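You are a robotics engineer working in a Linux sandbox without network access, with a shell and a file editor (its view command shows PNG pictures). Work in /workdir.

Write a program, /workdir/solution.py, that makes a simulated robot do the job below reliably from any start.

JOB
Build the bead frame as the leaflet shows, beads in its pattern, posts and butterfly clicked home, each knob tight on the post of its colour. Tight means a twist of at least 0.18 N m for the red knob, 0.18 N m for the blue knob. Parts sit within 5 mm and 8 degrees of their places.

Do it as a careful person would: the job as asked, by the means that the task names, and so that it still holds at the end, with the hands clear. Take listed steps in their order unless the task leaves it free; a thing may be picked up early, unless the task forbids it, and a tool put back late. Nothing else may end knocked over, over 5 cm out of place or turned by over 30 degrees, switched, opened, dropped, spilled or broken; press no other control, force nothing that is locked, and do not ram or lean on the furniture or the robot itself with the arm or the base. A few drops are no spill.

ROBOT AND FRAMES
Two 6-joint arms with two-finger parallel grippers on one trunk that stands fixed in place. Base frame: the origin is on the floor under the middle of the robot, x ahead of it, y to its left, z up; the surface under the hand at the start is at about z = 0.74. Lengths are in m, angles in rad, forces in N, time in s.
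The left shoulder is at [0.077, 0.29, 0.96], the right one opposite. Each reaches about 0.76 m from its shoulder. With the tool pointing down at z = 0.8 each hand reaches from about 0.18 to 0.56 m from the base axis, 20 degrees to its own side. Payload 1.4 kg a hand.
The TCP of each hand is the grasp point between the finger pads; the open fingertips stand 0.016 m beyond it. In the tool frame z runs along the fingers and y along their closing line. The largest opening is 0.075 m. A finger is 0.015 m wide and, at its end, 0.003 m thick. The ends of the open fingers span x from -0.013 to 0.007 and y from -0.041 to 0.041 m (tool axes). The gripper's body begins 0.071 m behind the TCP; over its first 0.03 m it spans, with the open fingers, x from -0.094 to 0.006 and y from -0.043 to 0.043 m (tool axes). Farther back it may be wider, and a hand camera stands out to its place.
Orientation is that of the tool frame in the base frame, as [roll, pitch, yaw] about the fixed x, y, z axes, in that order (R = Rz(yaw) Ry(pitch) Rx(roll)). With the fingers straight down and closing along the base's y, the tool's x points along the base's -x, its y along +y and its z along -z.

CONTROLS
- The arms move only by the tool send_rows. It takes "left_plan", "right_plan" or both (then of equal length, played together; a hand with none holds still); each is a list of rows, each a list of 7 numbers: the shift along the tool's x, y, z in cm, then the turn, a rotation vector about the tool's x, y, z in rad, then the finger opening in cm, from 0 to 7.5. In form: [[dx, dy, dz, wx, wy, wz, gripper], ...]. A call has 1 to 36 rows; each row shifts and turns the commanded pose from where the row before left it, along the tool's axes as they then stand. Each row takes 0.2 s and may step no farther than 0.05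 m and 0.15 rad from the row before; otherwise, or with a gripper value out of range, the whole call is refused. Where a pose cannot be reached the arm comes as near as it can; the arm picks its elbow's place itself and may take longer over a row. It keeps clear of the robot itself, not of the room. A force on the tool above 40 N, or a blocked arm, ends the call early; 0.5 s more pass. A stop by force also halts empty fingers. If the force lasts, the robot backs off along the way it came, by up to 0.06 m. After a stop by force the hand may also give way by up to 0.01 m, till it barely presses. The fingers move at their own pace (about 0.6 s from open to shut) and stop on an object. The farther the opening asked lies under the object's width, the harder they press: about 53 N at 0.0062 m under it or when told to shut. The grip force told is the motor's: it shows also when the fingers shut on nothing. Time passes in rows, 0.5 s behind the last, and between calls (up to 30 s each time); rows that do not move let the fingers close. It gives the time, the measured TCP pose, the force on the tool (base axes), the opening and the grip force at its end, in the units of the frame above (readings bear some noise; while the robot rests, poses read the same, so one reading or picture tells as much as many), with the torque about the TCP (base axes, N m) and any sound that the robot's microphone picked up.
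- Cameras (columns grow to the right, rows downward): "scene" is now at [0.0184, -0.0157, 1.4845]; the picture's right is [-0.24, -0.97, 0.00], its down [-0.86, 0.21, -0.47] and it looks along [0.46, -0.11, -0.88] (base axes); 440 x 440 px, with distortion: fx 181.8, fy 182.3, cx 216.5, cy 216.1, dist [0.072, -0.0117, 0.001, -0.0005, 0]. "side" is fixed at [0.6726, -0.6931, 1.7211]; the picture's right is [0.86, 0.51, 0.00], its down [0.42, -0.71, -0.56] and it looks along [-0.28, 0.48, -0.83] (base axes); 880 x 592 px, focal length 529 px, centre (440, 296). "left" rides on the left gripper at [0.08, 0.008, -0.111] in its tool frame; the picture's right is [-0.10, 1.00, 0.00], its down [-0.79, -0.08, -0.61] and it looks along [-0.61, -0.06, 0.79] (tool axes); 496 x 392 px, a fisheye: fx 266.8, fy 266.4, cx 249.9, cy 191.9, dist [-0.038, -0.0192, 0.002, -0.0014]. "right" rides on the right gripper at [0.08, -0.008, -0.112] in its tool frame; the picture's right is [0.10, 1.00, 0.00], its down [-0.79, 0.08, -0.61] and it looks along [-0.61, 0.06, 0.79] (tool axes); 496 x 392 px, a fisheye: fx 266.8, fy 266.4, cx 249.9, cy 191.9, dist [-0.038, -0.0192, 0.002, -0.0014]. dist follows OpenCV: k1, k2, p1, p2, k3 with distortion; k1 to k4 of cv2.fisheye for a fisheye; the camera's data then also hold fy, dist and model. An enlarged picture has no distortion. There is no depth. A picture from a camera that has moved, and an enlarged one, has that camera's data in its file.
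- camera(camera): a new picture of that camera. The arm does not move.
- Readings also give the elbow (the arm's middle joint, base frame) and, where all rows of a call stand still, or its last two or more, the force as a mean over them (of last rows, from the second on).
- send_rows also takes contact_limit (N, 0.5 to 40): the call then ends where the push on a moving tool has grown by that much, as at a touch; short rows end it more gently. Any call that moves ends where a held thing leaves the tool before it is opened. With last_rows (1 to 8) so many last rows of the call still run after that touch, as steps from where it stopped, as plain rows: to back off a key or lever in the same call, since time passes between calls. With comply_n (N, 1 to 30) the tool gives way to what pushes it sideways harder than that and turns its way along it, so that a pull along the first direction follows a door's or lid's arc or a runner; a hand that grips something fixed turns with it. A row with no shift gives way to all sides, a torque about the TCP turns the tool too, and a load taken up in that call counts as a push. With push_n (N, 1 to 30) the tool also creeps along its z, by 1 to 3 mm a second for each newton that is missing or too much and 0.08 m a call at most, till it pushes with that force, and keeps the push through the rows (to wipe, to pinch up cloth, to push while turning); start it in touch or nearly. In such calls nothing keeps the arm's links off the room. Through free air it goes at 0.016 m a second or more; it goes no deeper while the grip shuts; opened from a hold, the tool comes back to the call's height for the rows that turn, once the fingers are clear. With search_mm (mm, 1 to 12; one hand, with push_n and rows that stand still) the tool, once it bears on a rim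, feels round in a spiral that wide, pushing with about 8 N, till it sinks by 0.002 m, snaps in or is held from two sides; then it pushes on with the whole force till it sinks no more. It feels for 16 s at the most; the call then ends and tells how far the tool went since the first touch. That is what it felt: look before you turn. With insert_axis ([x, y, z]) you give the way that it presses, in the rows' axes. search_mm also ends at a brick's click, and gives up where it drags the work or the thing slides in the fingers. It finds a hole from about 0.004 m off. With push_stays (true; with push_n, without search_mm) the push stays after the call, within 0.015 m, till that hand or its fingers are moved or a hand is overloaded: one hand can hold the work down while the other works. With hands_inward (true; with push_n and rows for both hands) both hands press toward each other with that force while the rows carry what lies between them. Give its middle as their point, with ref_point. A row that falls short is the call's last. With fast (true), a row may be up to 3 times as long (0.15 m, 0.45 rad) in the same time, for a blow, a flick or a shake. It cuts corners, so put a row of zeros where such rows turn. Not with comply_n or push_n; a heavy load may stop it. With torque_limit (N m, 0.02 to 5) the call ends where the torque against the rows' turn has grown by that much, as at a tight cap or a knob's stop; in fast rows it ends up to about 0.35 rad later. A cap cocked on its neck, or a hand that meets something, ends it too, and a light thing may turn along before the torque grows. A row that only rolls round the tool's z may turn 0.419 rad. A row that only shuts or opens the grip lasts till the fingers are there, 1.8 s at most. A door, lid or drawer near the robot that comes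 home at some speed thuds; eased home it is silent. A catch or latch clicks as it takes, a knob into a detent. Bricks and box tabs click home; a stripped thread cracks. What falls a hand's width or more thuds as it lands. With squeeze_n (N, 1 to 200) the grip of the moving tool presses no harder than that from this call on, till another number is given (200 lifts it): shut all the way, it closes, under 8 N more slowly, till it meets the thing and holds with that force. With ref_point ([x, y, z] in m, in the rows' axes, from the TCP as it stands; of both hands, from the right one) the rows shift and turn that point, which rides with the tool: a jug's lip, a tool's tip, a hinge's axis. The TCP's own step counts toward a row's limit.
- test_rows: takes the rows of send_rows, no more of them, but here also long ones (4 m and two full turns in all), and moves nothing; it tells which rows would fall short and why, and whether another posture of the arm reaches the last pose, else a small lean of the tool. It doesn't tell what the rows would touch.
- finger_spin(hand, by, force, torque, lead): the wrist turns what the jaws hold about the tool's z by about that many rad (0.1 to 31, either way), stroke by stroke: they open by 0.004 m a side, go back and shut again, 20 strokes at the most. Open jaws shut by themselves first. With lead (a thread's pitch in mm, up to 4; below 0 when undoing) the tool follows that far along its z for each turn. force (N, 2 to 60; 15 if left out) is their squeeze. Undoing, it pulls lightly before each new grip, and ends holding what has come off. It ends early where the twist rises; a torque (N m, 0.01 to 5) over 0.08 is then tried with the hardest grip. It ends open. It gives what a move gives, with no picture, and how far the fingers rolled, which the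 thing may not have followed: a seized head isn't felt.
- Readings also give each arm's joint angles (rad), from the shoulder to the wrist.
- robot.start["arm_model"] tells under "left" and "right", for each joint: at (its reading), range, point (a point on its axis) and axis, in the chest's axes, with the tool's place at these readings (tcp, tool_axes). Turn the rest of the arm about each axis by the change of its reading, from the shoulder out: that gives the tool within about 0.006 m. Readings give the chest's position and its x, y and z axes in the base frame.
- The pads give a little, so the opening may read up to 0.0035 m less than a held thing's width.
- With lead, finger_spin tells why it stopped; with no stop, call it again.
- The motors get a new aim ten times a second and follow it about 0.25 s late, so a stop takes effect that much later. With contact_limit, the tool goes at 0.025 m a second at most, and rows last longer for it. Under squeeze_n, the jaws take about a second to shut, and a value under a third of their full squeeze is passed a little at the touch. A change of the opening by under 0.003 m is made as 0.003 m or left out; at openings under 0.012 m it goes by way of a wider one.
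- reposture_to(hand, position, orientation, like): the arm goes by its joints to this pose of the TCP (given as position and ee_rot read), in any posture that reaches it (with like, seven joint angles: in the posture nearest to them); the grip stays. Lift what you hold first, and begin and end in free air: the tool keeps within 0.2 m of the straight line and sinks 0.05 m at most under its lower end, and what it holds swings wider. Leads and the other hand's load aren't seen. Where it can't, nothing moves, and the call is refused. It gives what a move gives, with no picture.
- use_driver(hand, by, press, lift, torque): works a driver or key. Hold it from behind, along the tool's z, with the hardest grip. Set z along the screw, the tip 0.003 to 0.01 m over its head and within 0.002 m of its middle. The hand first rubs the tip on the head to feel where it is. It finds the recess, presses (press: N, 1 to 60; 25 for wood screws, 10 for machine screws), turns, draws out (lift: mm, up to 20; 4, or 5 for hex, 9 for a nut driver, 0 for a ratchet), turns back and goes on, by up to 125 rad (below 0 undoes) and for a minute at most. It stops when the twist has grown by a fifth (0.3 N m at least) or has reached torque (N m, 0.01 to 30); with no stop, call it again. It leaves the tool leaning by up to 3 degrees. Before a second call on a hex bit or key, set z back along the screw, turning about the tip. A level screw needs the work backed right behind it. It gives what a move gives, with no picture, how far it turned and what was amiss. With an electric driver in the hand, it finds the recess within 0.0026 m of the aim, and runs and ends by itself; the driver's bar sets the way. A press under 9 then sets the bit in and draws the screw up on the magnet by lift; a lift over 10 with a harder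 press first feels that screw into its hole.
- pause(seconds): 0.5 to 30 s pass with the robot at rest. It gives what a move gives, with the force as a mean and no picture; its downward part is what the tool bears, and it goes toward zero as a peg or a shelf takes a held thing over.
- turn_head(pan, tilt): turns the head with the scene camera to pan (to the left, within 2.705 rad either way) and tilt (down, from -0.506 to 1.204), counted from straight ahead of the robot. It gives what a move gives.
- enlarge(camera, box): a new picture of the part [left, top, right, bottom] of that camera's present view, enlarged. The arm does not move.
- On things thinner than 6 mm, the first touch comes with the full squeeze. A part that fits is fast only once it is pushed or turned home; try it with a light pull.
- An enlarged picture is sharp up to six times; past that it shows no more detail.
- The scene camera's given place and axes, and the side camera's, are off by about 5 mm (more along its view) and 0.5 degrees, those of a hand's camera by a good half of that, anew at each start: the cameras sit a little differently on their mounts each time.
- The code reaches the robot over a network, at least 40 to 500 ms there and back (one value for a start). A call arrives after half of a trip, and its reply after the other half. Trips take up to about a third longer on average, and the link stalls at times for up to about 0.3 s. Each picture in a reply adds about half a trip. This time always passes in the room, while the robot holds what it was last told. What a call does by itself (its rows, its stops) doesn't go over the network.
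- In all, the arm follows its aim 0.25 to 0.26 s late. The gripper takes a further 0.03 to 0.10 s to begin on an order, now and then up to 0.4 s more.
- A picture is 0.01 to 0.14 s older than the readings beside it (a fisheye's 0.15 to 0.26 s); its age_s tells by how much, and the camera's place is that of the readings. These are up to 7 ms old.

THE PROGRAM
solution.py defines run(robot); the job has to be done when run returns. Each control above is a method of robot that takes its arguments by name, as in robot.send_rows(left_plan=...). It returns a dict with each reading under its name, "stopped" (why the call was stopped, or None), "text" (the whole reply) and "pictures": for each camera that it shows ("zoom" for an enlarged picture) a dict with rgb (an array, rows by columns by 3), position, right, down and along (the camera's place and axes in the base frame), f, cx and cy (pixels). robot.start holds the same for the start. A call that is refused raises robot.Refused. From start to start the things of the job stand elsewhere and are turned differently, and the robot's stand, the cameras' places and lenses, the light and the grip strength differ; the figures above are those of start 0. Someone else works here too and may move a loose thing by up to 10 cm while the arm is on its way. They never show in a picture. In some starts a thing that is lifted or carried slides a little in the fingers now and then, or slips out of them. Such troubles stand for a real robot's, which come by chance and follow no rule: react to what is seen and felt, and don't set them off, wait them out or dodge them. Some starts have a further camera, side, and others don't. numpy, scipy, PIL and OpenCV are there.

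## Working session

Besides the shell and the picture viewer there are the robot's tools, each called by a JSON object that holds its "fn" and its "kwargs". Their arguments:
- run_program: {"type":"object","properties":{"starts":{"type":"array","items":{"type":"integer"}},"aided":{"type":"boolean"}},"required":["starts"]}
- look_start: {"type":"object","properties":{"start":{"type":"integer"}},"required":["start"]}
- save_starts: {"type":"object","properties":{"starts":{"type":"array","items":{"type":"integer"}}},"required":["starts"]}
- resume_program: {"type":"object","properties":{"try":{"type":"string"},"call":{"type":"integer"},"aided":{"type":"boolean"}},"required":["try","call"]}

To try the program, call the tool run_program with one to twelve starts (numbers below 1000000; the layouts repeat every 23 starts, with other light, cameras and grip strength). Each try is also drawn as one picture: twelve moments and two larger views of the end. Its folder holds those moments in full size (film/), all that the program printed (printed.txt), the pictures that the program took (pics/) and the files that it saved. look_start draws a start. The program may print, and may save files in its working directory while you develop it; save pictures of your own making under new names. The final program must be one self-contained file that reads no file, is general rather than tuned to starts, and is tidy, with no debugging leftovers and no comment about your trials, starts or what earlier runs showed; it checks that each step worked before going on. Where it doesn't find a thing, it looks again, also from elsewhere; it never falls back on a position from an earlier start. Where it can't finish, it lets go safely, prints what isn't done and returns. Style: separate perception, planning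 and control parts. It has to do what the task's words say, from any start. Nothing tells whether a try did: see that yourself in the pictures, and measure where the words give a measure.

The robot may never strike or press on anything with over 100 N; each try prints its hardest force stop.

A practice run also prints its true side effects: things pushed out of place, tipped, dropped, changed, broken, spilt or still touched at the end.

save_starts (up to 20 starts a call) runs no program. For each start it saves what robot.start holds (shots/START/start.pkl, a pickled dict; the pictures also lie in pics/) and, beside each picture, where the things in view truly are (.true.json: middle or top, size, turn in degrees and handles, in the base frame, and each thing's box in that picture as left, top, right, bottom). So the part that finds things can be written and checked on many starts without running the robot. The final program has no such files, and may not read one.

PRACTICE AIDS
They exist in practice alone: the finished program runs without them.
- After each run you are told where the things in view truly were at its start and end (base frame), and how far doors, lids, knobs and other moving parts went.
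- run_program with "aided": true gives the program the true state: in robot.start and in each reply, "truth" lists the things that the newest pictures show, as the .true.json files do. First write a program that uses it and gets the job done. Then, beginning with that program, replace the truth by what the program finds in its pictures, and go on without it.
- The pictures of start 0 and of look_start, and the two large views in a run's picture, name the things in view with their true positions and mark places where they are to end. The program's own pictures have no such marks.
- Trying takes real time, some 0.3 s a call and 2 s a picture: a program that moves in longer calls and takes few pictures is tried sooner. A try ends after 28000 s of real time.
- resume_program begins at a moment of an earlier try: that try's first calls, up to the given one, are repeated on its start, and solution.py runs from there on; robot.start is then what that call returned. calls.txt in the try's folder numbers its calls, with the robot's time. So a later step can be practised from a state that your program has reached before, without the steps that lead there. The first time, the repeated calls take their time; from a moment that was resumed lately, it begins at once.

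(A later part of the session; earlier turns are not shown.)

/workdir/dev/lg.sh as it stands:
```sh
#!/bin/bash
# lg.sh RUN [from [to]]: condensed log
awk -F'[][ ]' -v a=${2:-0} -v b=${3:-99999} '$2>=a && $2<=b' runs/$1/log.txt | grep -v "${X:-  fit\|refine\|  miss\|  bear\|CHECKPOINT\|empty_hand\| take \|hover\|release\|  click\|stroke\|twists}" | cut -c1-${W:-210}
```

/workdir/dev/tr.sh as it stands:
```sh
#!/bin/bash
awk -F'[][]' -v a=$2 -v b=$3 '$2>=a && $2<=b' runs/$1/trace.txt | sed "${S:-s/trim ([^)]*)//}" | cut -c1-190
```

```bash
cd /workdir; for s in 32 34 61; do echo == $s; grep -v "  fit\|refine\|  miss\|  bear\|CHECKPOINT\|empty_hand\| take \|hover\|release\|  click\|stroke\|twists\|RESULT\|head view\|look_again\|recover" runs/036_start$s/log.txt | cut -c1-220 | awk '/PRINT|DRAG|call/{if(!f){for(i=NR-4;i<NR;i++)print b[i]};f=1} {b[NR]=$0} f&&n++<14'; done; cat /tmp/mock1.txt /tmp/mock2.txt | cut -c1-330
```

```text
== 32
[64 104s]   plan left drum [0.365 0.1   0.757] slant 0 cost 0.6 to [0.48 0.36 0.74]
[77 128s] put_down left 
[86 137s]   plan right drum [0.381 0.177 0.758] slant 25 cost 1.6 to [ 0.32 -0.6   0.74]
[99 170s] put_down right 
[100 174s] PRINT Trouble: there is no clear way for the right arm.
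[110 191s]   gone [] new [] missing [] base [ 0.5318 -0.1577] -91.7
[110 191s] set_up_base
[112 191s] put_down right 
[122 206s]   plan left cube [0.341 0.242 0.758] slant 0 cost 0.6 to [0.34 0.36 0.74]
[136 226s] put_down left 
[144 236s]   plan right ball [ 0.32  -0.086  0.758] slant 0 cost 4.0 to [ 0.32 -0.6   0.74]
[158 256s] put_down right 
[169 280s]   plan right ball [ 0.399 -0.01   0.758] slant 0 cost 4.0 to [ 0.38 -0.18  0.74]
[171 286s] PRINT Trouble: there is no clear way for the right arm.
[181 296s]   gone [] new [] missing [] base [ 0.5317 -0.1576] -91.7
[181 296s] set_up_base
[181 296s]   plan right ball [ 0.399 -0.01   0.758] slant 0 cost 4.0 to [ 0.44 -0.36  0.74]
[194 317s] put_down right 
== 34
[206 267s] calibrate 
[224 324s]   calibrated 20 ('left', [0.3, 0.2, -0.1, -3.1, 1.6, -4.5], [-13.0, -6.0, 0.0]) ('right', [0.5, -0.4, -0.3, -0.8, 2.1, -0.1], [-2.0, 3.0, -2.0])
[224 324s] BUILD 0 rod
[224 324s]   plan left rod [0.585 0.246 0.827] slant 25 cost 0.5 to [0.34  0.099 0.761]
[231 341s] PRINT Trouble: the rod is not where it was seen.
[241 346s]   gone [] new [] missing [] base [0.3398 0.0343] -89.9
[241 346s] BUILD 0 rod
[241 346s]   plan left rod [0.577 0.241 0.824] slant 26 cost 0.4 to [0.34  0.098 0.761]
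[284 381s] BUILD 1 rod
[284 381s]   plan left rod [0.59  0.313 0.827] slant 30 cost 0.5 to [0.341 0.035 0.762]
[290 390s] PRINT Trouble: the rod is not where it was seen.
[300 396s]   gone [] new [] missing [] base [0.3398 0.0342] -89.9
[300 396s] BUILD 1 rod
[300 396s]   plan left rod [0.578 0.306 0.825] slant 26 cost 0.4 to [0.34  0.034 0.761]
[341 431s] BUILD 2 rod
[341 431s]   plan left rod [0.584 0.179 0.827] slant 30 cost 0.5 to [ 0.341 -0.031  0.763]
[387 464s] BUILD 3 ball
[387 464s]   plan right ball [ 0.376 -0.22   0.757] slant 20 cost 2.5 to [0.338 0.095 0.785]
== 61
[18 18s] calibrate 
[53 119s]   calibrated 13 ('left', [-0.2, -0.8, -0.5, -2.7, -2.5, -3.9], [-10.0, 4.0, -1.0]) ('right', [0.4, -0.6, -0.5, -2.8, 2.1, -2.2], [-12.0, 5.0, -1.0])
[62 128s]   gone [] new [] missing ['stand', 'rod', 'cube', 'drum', 'ball', 'blue knob'] base [ 0.4698 -0.0767] 89.1
[62 128s] set_up_base
[62 128s] PRINT Trouble: there is no room to build in.
[70 128s]   gone [] new [] missing ['stand', 'rod', 'cube', 'drum', 'ball', 'blue knob'] base [ 0.4698 -0.0767] 89.1
[70 128s] set_up_base
[70 128s] PRINT Trouble: there is no room to build in.
[78 128s]   gone [] new [] missing ['stand', 'rod', 'cube', 'drum', 'ball', 'blue knob'] base [ 0.4698 -0.0767] 89.1
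[78 128s] set_up_base
[78 128s] PRINT Trouble: there is no room to build in.
[86 128s]   gone [] new [] missing ['stand', 'rod', 'cube', 'drum', 'ball', 'blue knob'] base [ 0.4698 -0.0767] 89.1
[86 128s] set_up_base
[86 128s] PRINT Trouble: there is no room to build in.
[94 128s]   gone [] new [] missing ['stand', 'rod', 'cube', 'drum', 'ball', 'blue knob'] base [ 0.4698 -0.0767] 89.1
[94 128s] set_up_base
[94 128s] PRINT Trouble: there is no room to build in.
[102 128s]   gone [] new [] missing ['stand', 'rod', 'cube', 'drum', 'ball', 'blue knob'] base [ 0.4698 -0.0767] 89.1
0 OK [-10, 21] site(0.28,0.01,-90) moves 4 ['(blind rod check_load) x2', '(slow path 7)', '(slow path 5) x2', '(slow path 8)'] 169s
1 OK [6, -1] site(0.34,0.01,90) moves 5 ['DRAG drum r0.706 s46 d0.08'] 100s
2 OK [25, 10] site(0.38,-0.29,-90) moves 2 ['(blind rod check_load) x2', '(blind rod find_again)', '(slow path 8)', '(slow path 16)', '(blind red knob check_load)'] 91s
3 OK [7, 11] site(0.32,0.02,90) moves 7 [] 84s
4 OK [9, -19] site(0.33,0.01,90) moves 5 ['(blind rod check_load) x3', '(blind rod find_again) x2'] 67s
5 OK [10, -22] site(0.31,0.01,-90) moves 5 ['(blind rod check_load)', '(blind rod find_again)', '!the rod is not where it was seen.', 'DRAG red knob r0.696 s50 d0.08', '(slow path 6)', '(blind red knob find_again)', '!the red knob is not where it was seen.', '(blind red knob check_load)'] 76s
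6 OK [-7, 3] site(0.34,0.05,-90) moves 6 [] 64s
7 OK [-5, -2] site(0.34,-0.33,-90) moves 7 ['(blind rod find_again) x2', '!the rod is not where it was seen. x2', '(blind rod check_load)', '!there is no clear way for the left arm.', '(slow path 7)', '!there is no clear way for the right arm.'] 107s
8 FAILED at butterfly [10, 17] site(0.31,-0.34,90) moves 4 ['(blind rod check_load) x3', '(blind rod find_again) x4', '!no butterfly is within reach. x6'] 71s
9 OK [24, 7] site(0.33,-0.02,-90) moves 8 ['!there is no clear way for the left arm.', 'DRAG cube r0.717 s50 d0.08'] 93s
10 OK [11, 0] site(0.31,-0.33,-90) moves 3 ['(blind rod check_load)'] 41s
11 FAILED at red knob [23, 5] site(0.33,0.04,-90) moves 6 ['(blind rod check_load) x3', 'DRAG drum r0.680 s38 d0.08', 'DRAG red knob r0.724 s54 d0.08', '(blind red knob find_again) x6', '!the red knob is not where it was seen. x6'] 55s
12 OK [17, 25] site(0.32,0.04,90) moves 5 ['(slow path 8)', '(blind rod check_load)'] 51s
13 OK [8, 2] site(0.33,0.04,-90) moves 6 ['(blind red knob check_load)', '(blind red knob find_again)'] 66s
14 FAILED at rod [-11, 9] site(0.53,-0.08,-90) moves 13 ['!there is no clear way for the right arm. x6'] 119s
15 FAILED at blue knob [-9, 6] site(0.33,0.05,90) moves 6 ['(blind rod check_load) x2', 'DRAG blue knob r0.697 s50 d0.06', '(blind blue knob find_again) x6', '!the blue knob is not where it was seen. x6'] 69s
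16 OK [15, 13] site(0.32,0.04,-90) moves 6 ['(slow path 5)'] 59s
17 OK [-1, 13] site(0.32,-0.04,-90) moves 5 ['(blind rod check_load) x2', '(blind red knob check_load)', '(blind blue knob check_load)'] 46s
18 OK [18, 13] site(0.30,0.02,-90) moves 6 ['(blind rod check_load) x5', '(blind rod find_again) x3', '!the rod is not where it was seen. x3'] 61s
19 OK [-9, 6] site(0.33,0.02,-90) moves 7 ['(slow path 8)', '(blind blue knob check_load)'] 61s
20 OK [0, -18] site(0.31,0.02,-90) moves 6 ['(blind rod check_load) x4'] 42s
21 OK [11, 5] site(0.33,0.05,90) moves 6 ['(blind rod check_load) x3'] 64s
22 OK [11, 5] site(0.34,0.04,-90) moves 5 [] 44s
0 OK [5, -10] site(0.29,-0.01,-90) moves 4 ['(blind rod check_load) x2', '(slow path 6)', '(slow path 7)'] 145s
1 OK [3, -12] site(0.34,0.01,90) moves 5 ['(slow path 5)', '(slow path 7)', 'DRAG drum r0.709 s46 d0.08'] 122s
2 OK [20, 3] site(0.34,-0.29,-90) moves 3 ['(slow path 18)', '(blind rod check_load) x2', '(blind rod find_again)', '(slow path 5)'] 78s
3 OK [1, 8] site(0.33,0.07,90) moves 6 ['(slow path 10) x2', '(slow path 5)'] 125s
4 OK [-2, 2] site(0.34,0.01,90) moves 5 ['(blind rod check_load) x3', 'DRAG drum r0.724 s54 d0.08'] 49s
5 FAILED at red knob [10, -10] site(0.33,-0.01,-90) moves 4 ['(blind rod check_load) x6', '(slow path 6)', '(blind red knob find_again) x6', '!the red knob is not where it was seen. x6'] 70s
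6 OK [-9, 12] site(0.33,0.05,-90) moves 6 ['(blind rod check_load)'] 55s
7 OK [8, -4] site(0.36,-0.34,-90) moves 4 ['(slow path 6)', '(blind rod find_again) x3', '!the rod is not where it was seen. x2', '(blind rod check_load) x2', '(slow path 5)', '!there is no clear way for the left arm.', '(blind red knob check_load)'] 75s
8 FAILED at butterfly [5, -16] site(0.33,-0.33,90) moves 4 ['(blind rod check_load) x2', '(slow path 12)', '!no butterfly is within reach. x6'] 94s
9 OK [-10, 3] site(0.33,0.02,-90) moves 8 ['(slow path 19)', '!there is no clear way for the right arm.', '(blind rod check_load) x3', 'DRAG cube r0.726 s58 d0.08', '(slow path 9)', '(blind red knob check_load)'] 151s
10 OK [8, -9] site(0.29,-0.33,-90) moves 4 ['(slow path 6)'] 53s
11 OK [-3, 4] site(0.34,0.05,-90) moves 7 ['(blind rod check_load) x2', 'DRAG drum r0.689 s42 d0.08', 'DRAG red knob r0.721 s50 d0.08', '(blind red knob check_load)'] 57s
12 OK [14, 13] site(0.34,0.04,90) moves 5 [] 43s
13 OK [2, 12] site(0.33,0.04,-90) moves 6 ['(blind red knob check_load)'] 67s
14 FAILED at blue knob [-3, 0] site(0.33,-0.01,-90) moves 10 ['(slow path 10)', '(slow path 7) x2', '!there is no clear way for the right arm. x2', '(blind rod check_load) x2', '(slow path 5)', '(blind blue knob find_again) x6', '!the blue knob is not where it was seen. x6'] 115s
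15 FAILED at blue knob [19, 1] site(0.31,0.02,90) moves 6 ['(blind rod check_load) x3', '(blind rod find_again) x5', '!the rod is not in its place.', 'DRAG blue knob r0.672 s38 d0.08', '(blind blue knob find_again) x6', '!the blue knob is not where it was seen. x6'] 64s
16 OK [14, 3] site(0.32,0.04,-90) moves 6 [] 45s
17 OK [9, -17] site(0.33,-0.02,-90) moves 5 ['(blind rod check_load) x2', '(blind red knob check_load)', '(blind blue knob check_load)'] 40s
18 OK [5, -4] site(0.28,0.01,-90) moves 10 ['!there is no clear way for the right arm.', '(slow path 9)', '!there is no clear way for the left arm.', '(blind rod check_load) x3', '(blind rod find_again) x3', '!the rod is not where it was seen. x3'] 96s
19 OK [14, -3] site(0.34,-0.01,-90) moves 8 ['!there is no clear way for the right arm.', '(blind rod check_load) x3', '(blind blue knob check_load)'] 60s
20 OK [24, 4] site(0.32,0.01,-90) moves 6 ['(blind rod check_load) x2'] 43s
21 OK [-10, 8] site(0.34,0.05,90) moves 7 ['(blind rod check_load)'] 56s
22 OK [21, -3] site(0.32,0.02,-90) moves 5 ['(blind rod check_load) x2'] 47s
```

```bash
cd /workdir && for s in 32 34; do echo == $s; grep -v "  fit\|refine\|  miss\|  bear\|CHECKPOINT\|empty_hand\| take \|hover\|release\|  click\|stroke\|twists\|RESULT\|head view\|look_again\|recover\|put_down\|BUILD" runs/036_start$s/log.txt | cut -c1-260 | awk -F'[][ ]' '$2>560' | head -12; done; ls runs/036_start61
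```

```text
== 32
[572 742s] PRINT Trouble: there is no clear way for the right arm.
[582 752s]   gone [('rail', [0.349, -0.381, 0.754])] new [('rail', [0.379, -0.38, 0.754], 0, np.float64(1.0))] missing [] base [0.3292 0.0652] -89.8
[608 780s]   plan left cube [0.452 0.099 0.758] slant 15 cost 1.6 to [0.33  0.001 0.82 ]
[645 827s]   call send_rows left {} F [-2.5, -0.6, 0.8] w 0.0 stopped in row 14 (left hand): the held thing left the tool; the commanded pose is now the measured one
[645 827s] PRINT Trouble: the left arm was held up on its way.
[656 836s] PRINT Trouble: the frame is not to be found.
[664 836s] PRINT Trouble: the frame is not to be found.
[672 836s] PRINT Trouble: the frame is not to be found.
[680 836s] PRINT Trouble: the frame is not to be found.
[688 836s] PRINT Trouble: the frame is not to be found.
[688 836s] PRINT Giving up: the same step has failed again and again.
[688 836s] PRINT Not built in: cube, drum, ball, red post, blue post, rail, red knob, blue knob, butterfly.
== 34
[599 678s]   plan left cube [0.396 0.44  0.757] slant 10 cost 1.0 to [0.339 0.096 0.855]
[636 716s]   call send_rows left {} F [4.4, -0.1, 15.5] w 0.014 stops so far: 1, the hardest at 42 N / stopped in row 9 (left hand): the force on the tool passed its limit at 42 N (the readings are from after the stop); the commanded pose is now the measured o
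[636 716s] PRINT Trouble: the left arm was held up on its way.
[637 716s]   call send_rows left {} F [-0.6, -0.2, 3.1] w 0.0262 stops so far: 1, the hardest at 42 N
[638 717s]   call send_rows left {} F [-1.7, 1.3, 8.3] w 0.0262 stops so far: 1, the hardest at 42 N
[639 722s]   call send_rows left {} F [1.3, 3.9, 3.1] w 0.0262 stops so far: 1, the hardest at 42 N
[647 722s] PRINT Trouble: the frame is not to be found.
[655 722s] PRINT Trouble: the frame is not to be found.
[663 722s] PRINT Trouble: the frame is not to be found.
[671 722s] PRINT Trouble: the frame is not to be found.
[679 722s] PRINT Trouble: the frame is not to be found.
[679 722s] PRINT Giving up: the same step has failed again and again.
calls.txt
f0062_base.jpg
f0070_base.jpg
f0078_base.jpg
f0086_base.jpg
f0094_base.jpg
f0102_base.jpg
film
film.png
log.txt
pics
printed.txt
solution.py
t0062_top.jpg
t0070_top.jpg
t0078_top.jpg
t0086_top.jpg
t0094_top.jpg
t0102_top.jpg
trace.txt
```

View /workdir/runs/036_start61/t0062_top.jpg

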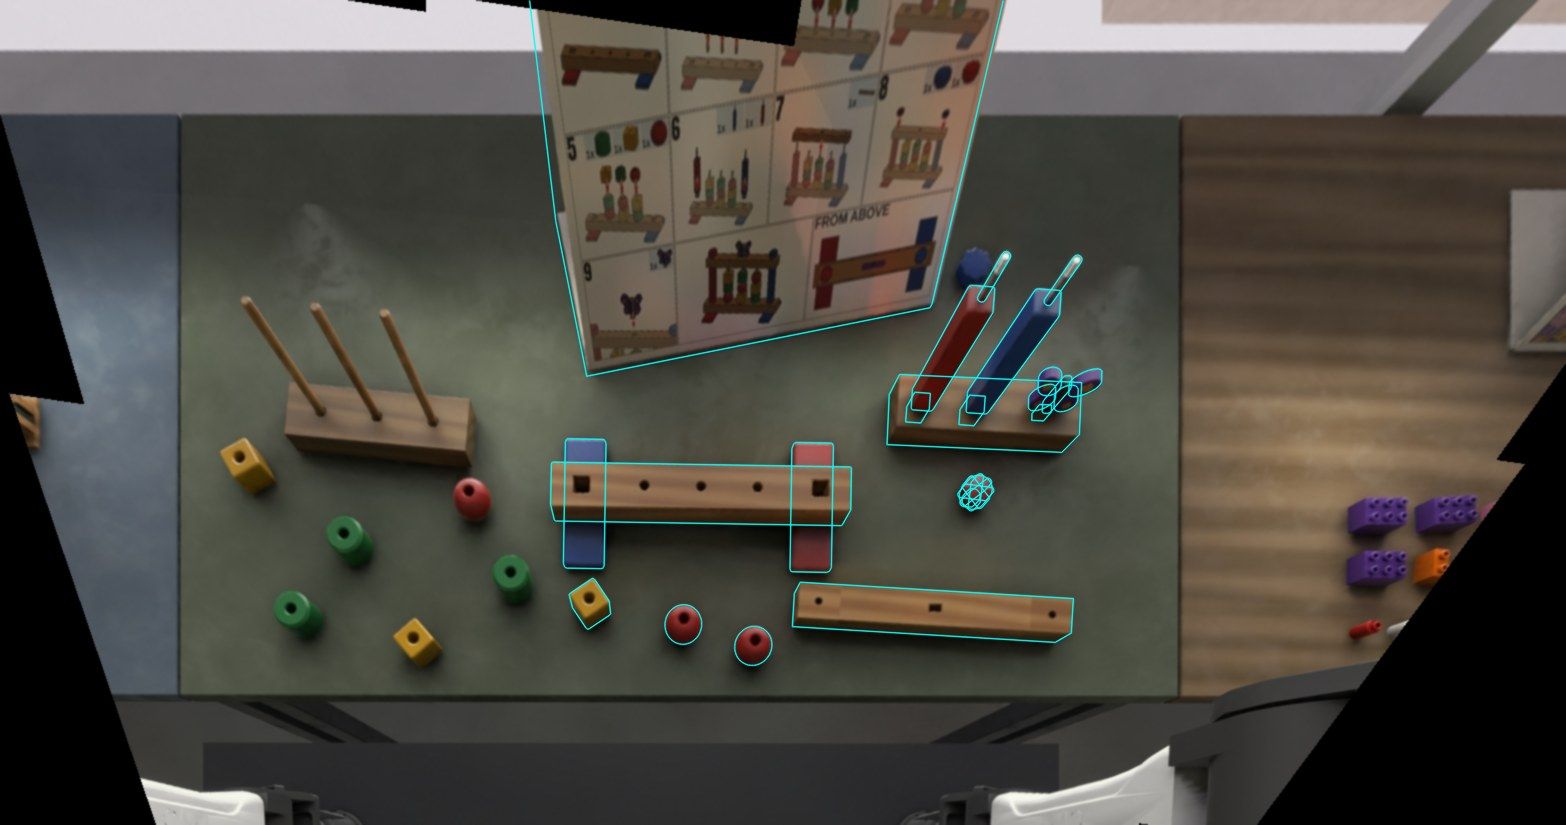

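```bash
cd /workdir && X=CHECKP W=170 dev/lg.sh 036_start32 620 646; dev/tr.sh 036_start32 636 646 | cut -c1-200; X=CHECKP W=170 dev/lg.sh 036_start34 615 637;  dev/tr.sh 036_start34 628 637 | cut -c1-200
```

```text
[621 803s] hover left cube
[624 806s]   fit cube 1 (-1.0 0.1 0.2 | 0.1 -0.1 0.1) sup 1.00 mer 1.00 n 144
[625 806s]   fit base 1 (-0.3 -1.4 -0.7 | 0.1 0.1 0.2) sup 0.98 mer 0.97 n 202
[626 806s]   fit rod 1 (0.0 -0.1 -0.0 | -0.6 -0.1 -0.0) sup 1.00 mer 1.00 n 9
[630 809s]   refine base 1 (-0.0 0.7 -0.1 | 0.1 -0.0 -0.0) sup 0.99 mer 0.99 n 202 z 0.7392
[630 809s]   miss (1.0 -0.5 118.7 | 0.2 0.0 -0.1)
[633 810s]   refine base 1 (-0.2 -0.5 0.1 | 0.0 0.0 -0.0) sup 0.98 mer 0.98 n 204 z 0.7392
[634 810s]   fit cube 1 (0.0 0.3 -1.0 | 0.6 -0.0 -0.2) sup 0.96 mer 0.96 n 150
[634 810s]   miss (0.2 0.4 113.9 | 0.3 0.2 -0.1)
[635 814s]   bear (0.2 0.5 89.5 | 0.0 0.0 0.0)
[636 817s]   release (-0.0 0.5 27.2 | 0.0 0.0 0.0) 0.025714285714285703
[640 820s]   fit base 1 (0.9 0.5 -0.1 | 0.3 0.0 0.2) sup 0.98 mer 0.98 n 176
[642 820s]   refine base 2 (-0.1 0.9 0.6 | -0.1 -0.0 -0.1) sup 0.99 mer 0.99 n 339 z 0.7405
[643 820s]   fit cube 1 (0.3 -0.5 -0.4 | -0.1 -0.0 -0.1) sup 1.00 mer 1.00 n 102
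[643 820s] RESULT cube (0.3 -0.5 -0.4 | 0.0 0.0 0.0)
[643 820s] BUILD 9 cube
[643 820s] empty_hand
[645 827s]   call send_rows left {} F [-2.5, -0.6, 0.8] w 0.0 stopped in row 14 (left hand): the held thing left the tool; the commanded pose is now the measured one
[645 827s] PRINT Trouble: the left arm was held up on its way.
[645 827s] recover
[636] left at [0.338  0.0037 0.8687] read-cmd (0.8 -0.2 -0.5 | 0.4 -0.1 -0.1)  F [2.5, -1.3, 0.9] M [0.07, 0.04, -0.04] w 0.0344  
[637] left at [0.3386 0.0039 0.8687] read-cmd (1.4 0.0 -0.5 | 0.4 -0.1 0.0)  F [-1.6, 0.3, 1.3] M [0.02, 0.02, 0.0] w 0.0454  
[638] left at [0.3394 0.0133 0.9005] read-cmd (1.7 -0.6 -3.0 | 0.5 -0.0 0.2)  F [-2.1, 0.7, -3.2] M [-0.01, -0.07, 0.05] w 0.0454  
[644] left at [0.3388 0.0126 0.9018] read-cmd (1.1 -1.3 -1.7 | 0.2 0.1 0.2)  F [2.3, -2.7, 0.1] M [-0.02, -0.06, -0.05] w 0.0088  
[645] left at [0.7129 0.1052 0.884 ] read-cmd (-45.7 -42.6 75.2 | -7.7 9.9 2.5)  F [-2.5, -0.6, 0.8] M [-0.02, -0.06, 0.03] w 0.0  STOP
[646] left at [0.7124 0.1052 0.8836] read-cmd (-0.5 0.0 -0.4 | -0.0 0.1 -0.1)  F [2.1, -0.6, -0.8] M [0.01, -0.02, 0.05] w 0.012  
[616 697s]   refine base 2 (0.1 0.0 -0.6 | -0.1 0.3 -0.0) sup 0.93 mer 0.92 n 460 z 0.7402
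[617 697s]   fit rod 1 (-0.0 0.1 -0.0 | 0.1 0.1 -0.0) sup 0.94 mer 0.93 n 68
[622 700s]   refine base 2 (-0.7 -0.2 0.1 | -0.3 -0.0 0.1) sup 0.93 mer 0.93 n 444 z 0.7403
[622 700s]   miss (0.9 0.9 84.8 | 0.3 0.3 0.3)
[625 701s]   refine base 2 (-0.1 -0.6 0.3 | 0.2 -0.0 -0.1) sup 0.93 mer 0.93 n 444 z 0.7406
[626 701s]   fit cube 1 (-0.1 0.2 0.1 | 0.0 -0.1 0.0) sup 0.74 mer 0.77 n 144
[626 701s]   fit cube 1 (-0.0 0.2 0.2 | 0.0 -0.4 0.1) sup 0.74 mer 0.77 n 144
[626 701s]   fit cube 1 (0.0 0.2 0.1 | -0.0 -0.5 0.0) sup 0.74 mer 0.77 n 146
[626 701s]   miss (0.8 1.1 79.1 | -0.0 0.2 0.3)
[627 705s]   bear (0.8 1.8 54.8 | 0.0 0.0 0.0)
[628 708s]   release (0.9 0.6 10.6 | 0.0 0.0 0.0) 0.008500000000000008
[631 710s]   fit base 1 (0.1 -0.3 1.5 | 0.2 -0.0 -0.1) sup 0.88 mer 0.86 n 146
[633 710s]   refine base 2 (-0.4 -0.2 -0.4 | -0.1 0.2 -0.0) sup 0.95 mer 0.95 n 434 z 0.7411
[634 710s]   fit cube 1 (0.8 0.4 -0.3 | -0.5 0.1 0.0) sup 0.87 mer 0.86 n 130
[634 710s] RESULT cube (0.9 0.6 -0.3 | 0.0 0.0 0.0)
[634 710s] BUILD 10 drum
[634 710s] empty_hand
[636 716s]   call send_rows left {} F [4.4, -0.1, 15.5] w 0.014 stops so far: 1, the hardest at 42 N / stopped in row 9 (left hand): the force on the tool passed its limi
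[636 716s] PRINT Trouble: the left arm was held up on its way.
[636 716s] recover
[637 716s]   call send_rows left {} F [-0.6, -0.2, 3.1] w 0.0262 stops so far: 1, the hardest at 42 N
[628] left at [0.3413 0.1032 0.8883] read-cmd (1.8 1.9 0.1 | -0.1 0.3 0.5)  F [-0.2, 0.5, 2.3] M [0.0, 0.07, 0.02] w 0.0343  
[629] left at [0.3407 0.1026 0.8871] read-cmd (1.2 1.3 -1.1 | -0.1 0.1 0.4)  F [-2.4, 1.8, 0.2] M [0.03, 0.02, 0.03] w 0.0451  
[630] left at [0.3364 0.1031 0.9201] read-cmd (2.3 1.3 -2.6 | -0.1 0.2 0.3)  F [0.1, 0.7, -2.2] M [-0.04, -0.04, -0.04] w 0.0451  
[635] left at [0.3366 0.1029 0.9206] read-cmd (2.5 1.1 -2.1 | -0.1 0.1 0.1)  F [3.5, -1.0, -0.9] M [-0.01, 0.02, -0.03] w 0.0088  
[636] left at [0.4908 0.1072 0.9137] read-cmd (-251.3 -178.6 102.9 | 4.2 27.0 -53.3)  F [4.4, -0.1, 15.5] M [0.79, 0.74, -0.07] w 0.014  STOP
[637] left at [0.4958 0.1095 0.9085] read-cmd (5.0 2.3 -5.2 | 1.5 -1.0 0.1)  F [-0.6, -0.2, 3.1] M [-0.07, 0.11, 0.05] w 0.0262  
```

```bash
cd /workdir && for r in 035_start48 035_start66 035_start59 036_start24 036_start32 036_start34; do echo == $r; grep "gone\|PRINT" runs/$r/log.txt | sed 's/np.float64//g; s/missing \[\] base.*//; s/PRINT Trouble://' | cut -c1-190 | awk '!s[substr($0,index($0,"]"))]++ || /gone \[\]/' | head -14; done; X=CHECKP W=150 dev/lg.sh 036_start32 566 583;  grep -n -A12 "plan left drum \[0.6\|plan left drum \[0.7" runs/036_start24/log.txt | head -3
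```

```text
== 035_start48
[63 96s]   gone [] new [('blue post', [0.447, -0.64, 0.842], 0, (0.96))] 
[1082 1262s]  the blue knob is not where it was seen.
[1092 1267s]   gone [('blue knob', [0.564, -0.57, 0.749])] new [('blue knob', [0.64, -0.53, 0.75], 0, (0.9))] 
[1329 1607s]  the butterfly is not where it was seen.
[1339 1613s]   gone [] new [] 
[1353 1628s]   gone [] new [] 
[1367 1643s]   gone [] new [] 
[1381 1658s]   gone [] new [] 
[1395 1674s]   gone [] new [] 
[1399 1683s] PRINT Giving up: the same step has failed again and again.
[1400 1688s] PRINT Not built in: butterfly.
== 035_start66
[63 92s]   gone [] new [] 
[759 779s]  the frame is not where it was seen.
[769 784s]   gone [('blue knob', [0.427, -0.306, 0.75])] new [('blue knob', [0.504, -0.349, 0.75], 0, (0.98))] 
[813 814s]   gone [] new [] 
[831 826s]   gone [] new [] 
[1621 1690s] PRINT The bead frame is built.
== 035_start59
[61 105s]   gone [] new [] 
[887 1150s]  there is no clear way for the left arm.
[895 1150s]   gone [] new [] 
[905 1169s]   gone [] new [] 
[915 1189s]   gone [] new [] 
[925 1208s]   gone [] new [] 
[935 1228s]   gone [] new [] 
[937 1247s] PRINT Giving up: the same step has failed again and again.
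[937 1247s] PRINT Not built in: red knob, blue knob, butterfly.
== 036_start24
[56 110s]   gone [('drum', [0.744, 0.258, 0.758])] new [('drum', [0.758, 0.272, 0.758], 0, (0.71))] 
[215 361s]  the rod is not where it was seen.
[225 367s]   gone [] new [] 
[706 908s]  the blue post is not where it was seen.
[716 915s]   gone [] new [] 
[1516 1956s] PRINT The bead frame is built.
== 036_start32
[64 104s]   gone [] new [] 
[100 174s]  there is no clear way for the right arm.
[110 191s]   gone [] new [] 
[181 296s]   gone [] new [] 
[582 752s]   gone [('rail', [0.349, -0.381, 0.754])] new [('rail', [0.379, -0.38, 0.754], 0, (1.0))] 
[645 827s]  the left arm was held up on its way.
[656 836s]  the frame is not to be found.
[688 836s] PRINT Giving up: the same step has failed again and again.
[688 836s] PRINT Not built in: cube, drum, ball, red post, blue post, rail, red knob, blue knob, butterfly.
== 036_start34
[61 100s]   gone [] new [] 
[231 341s]  the rod is not where it was seen.
[241 346s]   gone [] new [] 
[300 396s]   gone [] new [] 
[636 716s]  the left arm was held up on its way.
[647 722s]  the frame is not to be found.
[679 722s] PRINT Giving up: the same step has failed again and again.
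[679 722s] PRINT Not built in: drum, ball, red post, blue post, rail, red knob, blue knob, butterfly.
[571 738s] hover right ball
[572 742s] PRINT Trouble: there is no clear way for the right arm.
[572 742s] recover
[573 750s] look_again
[582 752s]   fit base 1 (-1.0 -0.5 0.0 | 0.0 -0.0 -0.1) sup 0.81 mer 0.82 n 396
[582 752s]   gone [('rail', [0.349, -0.381, 0.754])] new [('rail', [0.379, -0.38, 0.754], 0, np.float64(1.0))] missing [] base [0.3292 0.0652] -89.8
[582 752s] BUILD 7 ball
311:[568 759s]   plan left drum [0.758 0.272 0.758] slant 55 cost 6.0 to [0.321 0.018 0.855]
312-[568 759s] take left
313-[571 768s]   fit drum 1 (1.4 -1.7 -2.1 | 0.0 -0.1 -0.5) sup 0.76 mer 0.75 n 121
```

```bash
cd /workdir && wc -l src/*.py
```

```text
   144 src/a_geometry.py
   143 src/b_parts.py
   194 src/c_robot.py
   402 src/d_vision.py
   265 src/e_survey.py
   497 src/f_planning.py
   203 src/g_control.py
   337 src/h_workshop.py
   395 src/i_job.py
  2580 total
```

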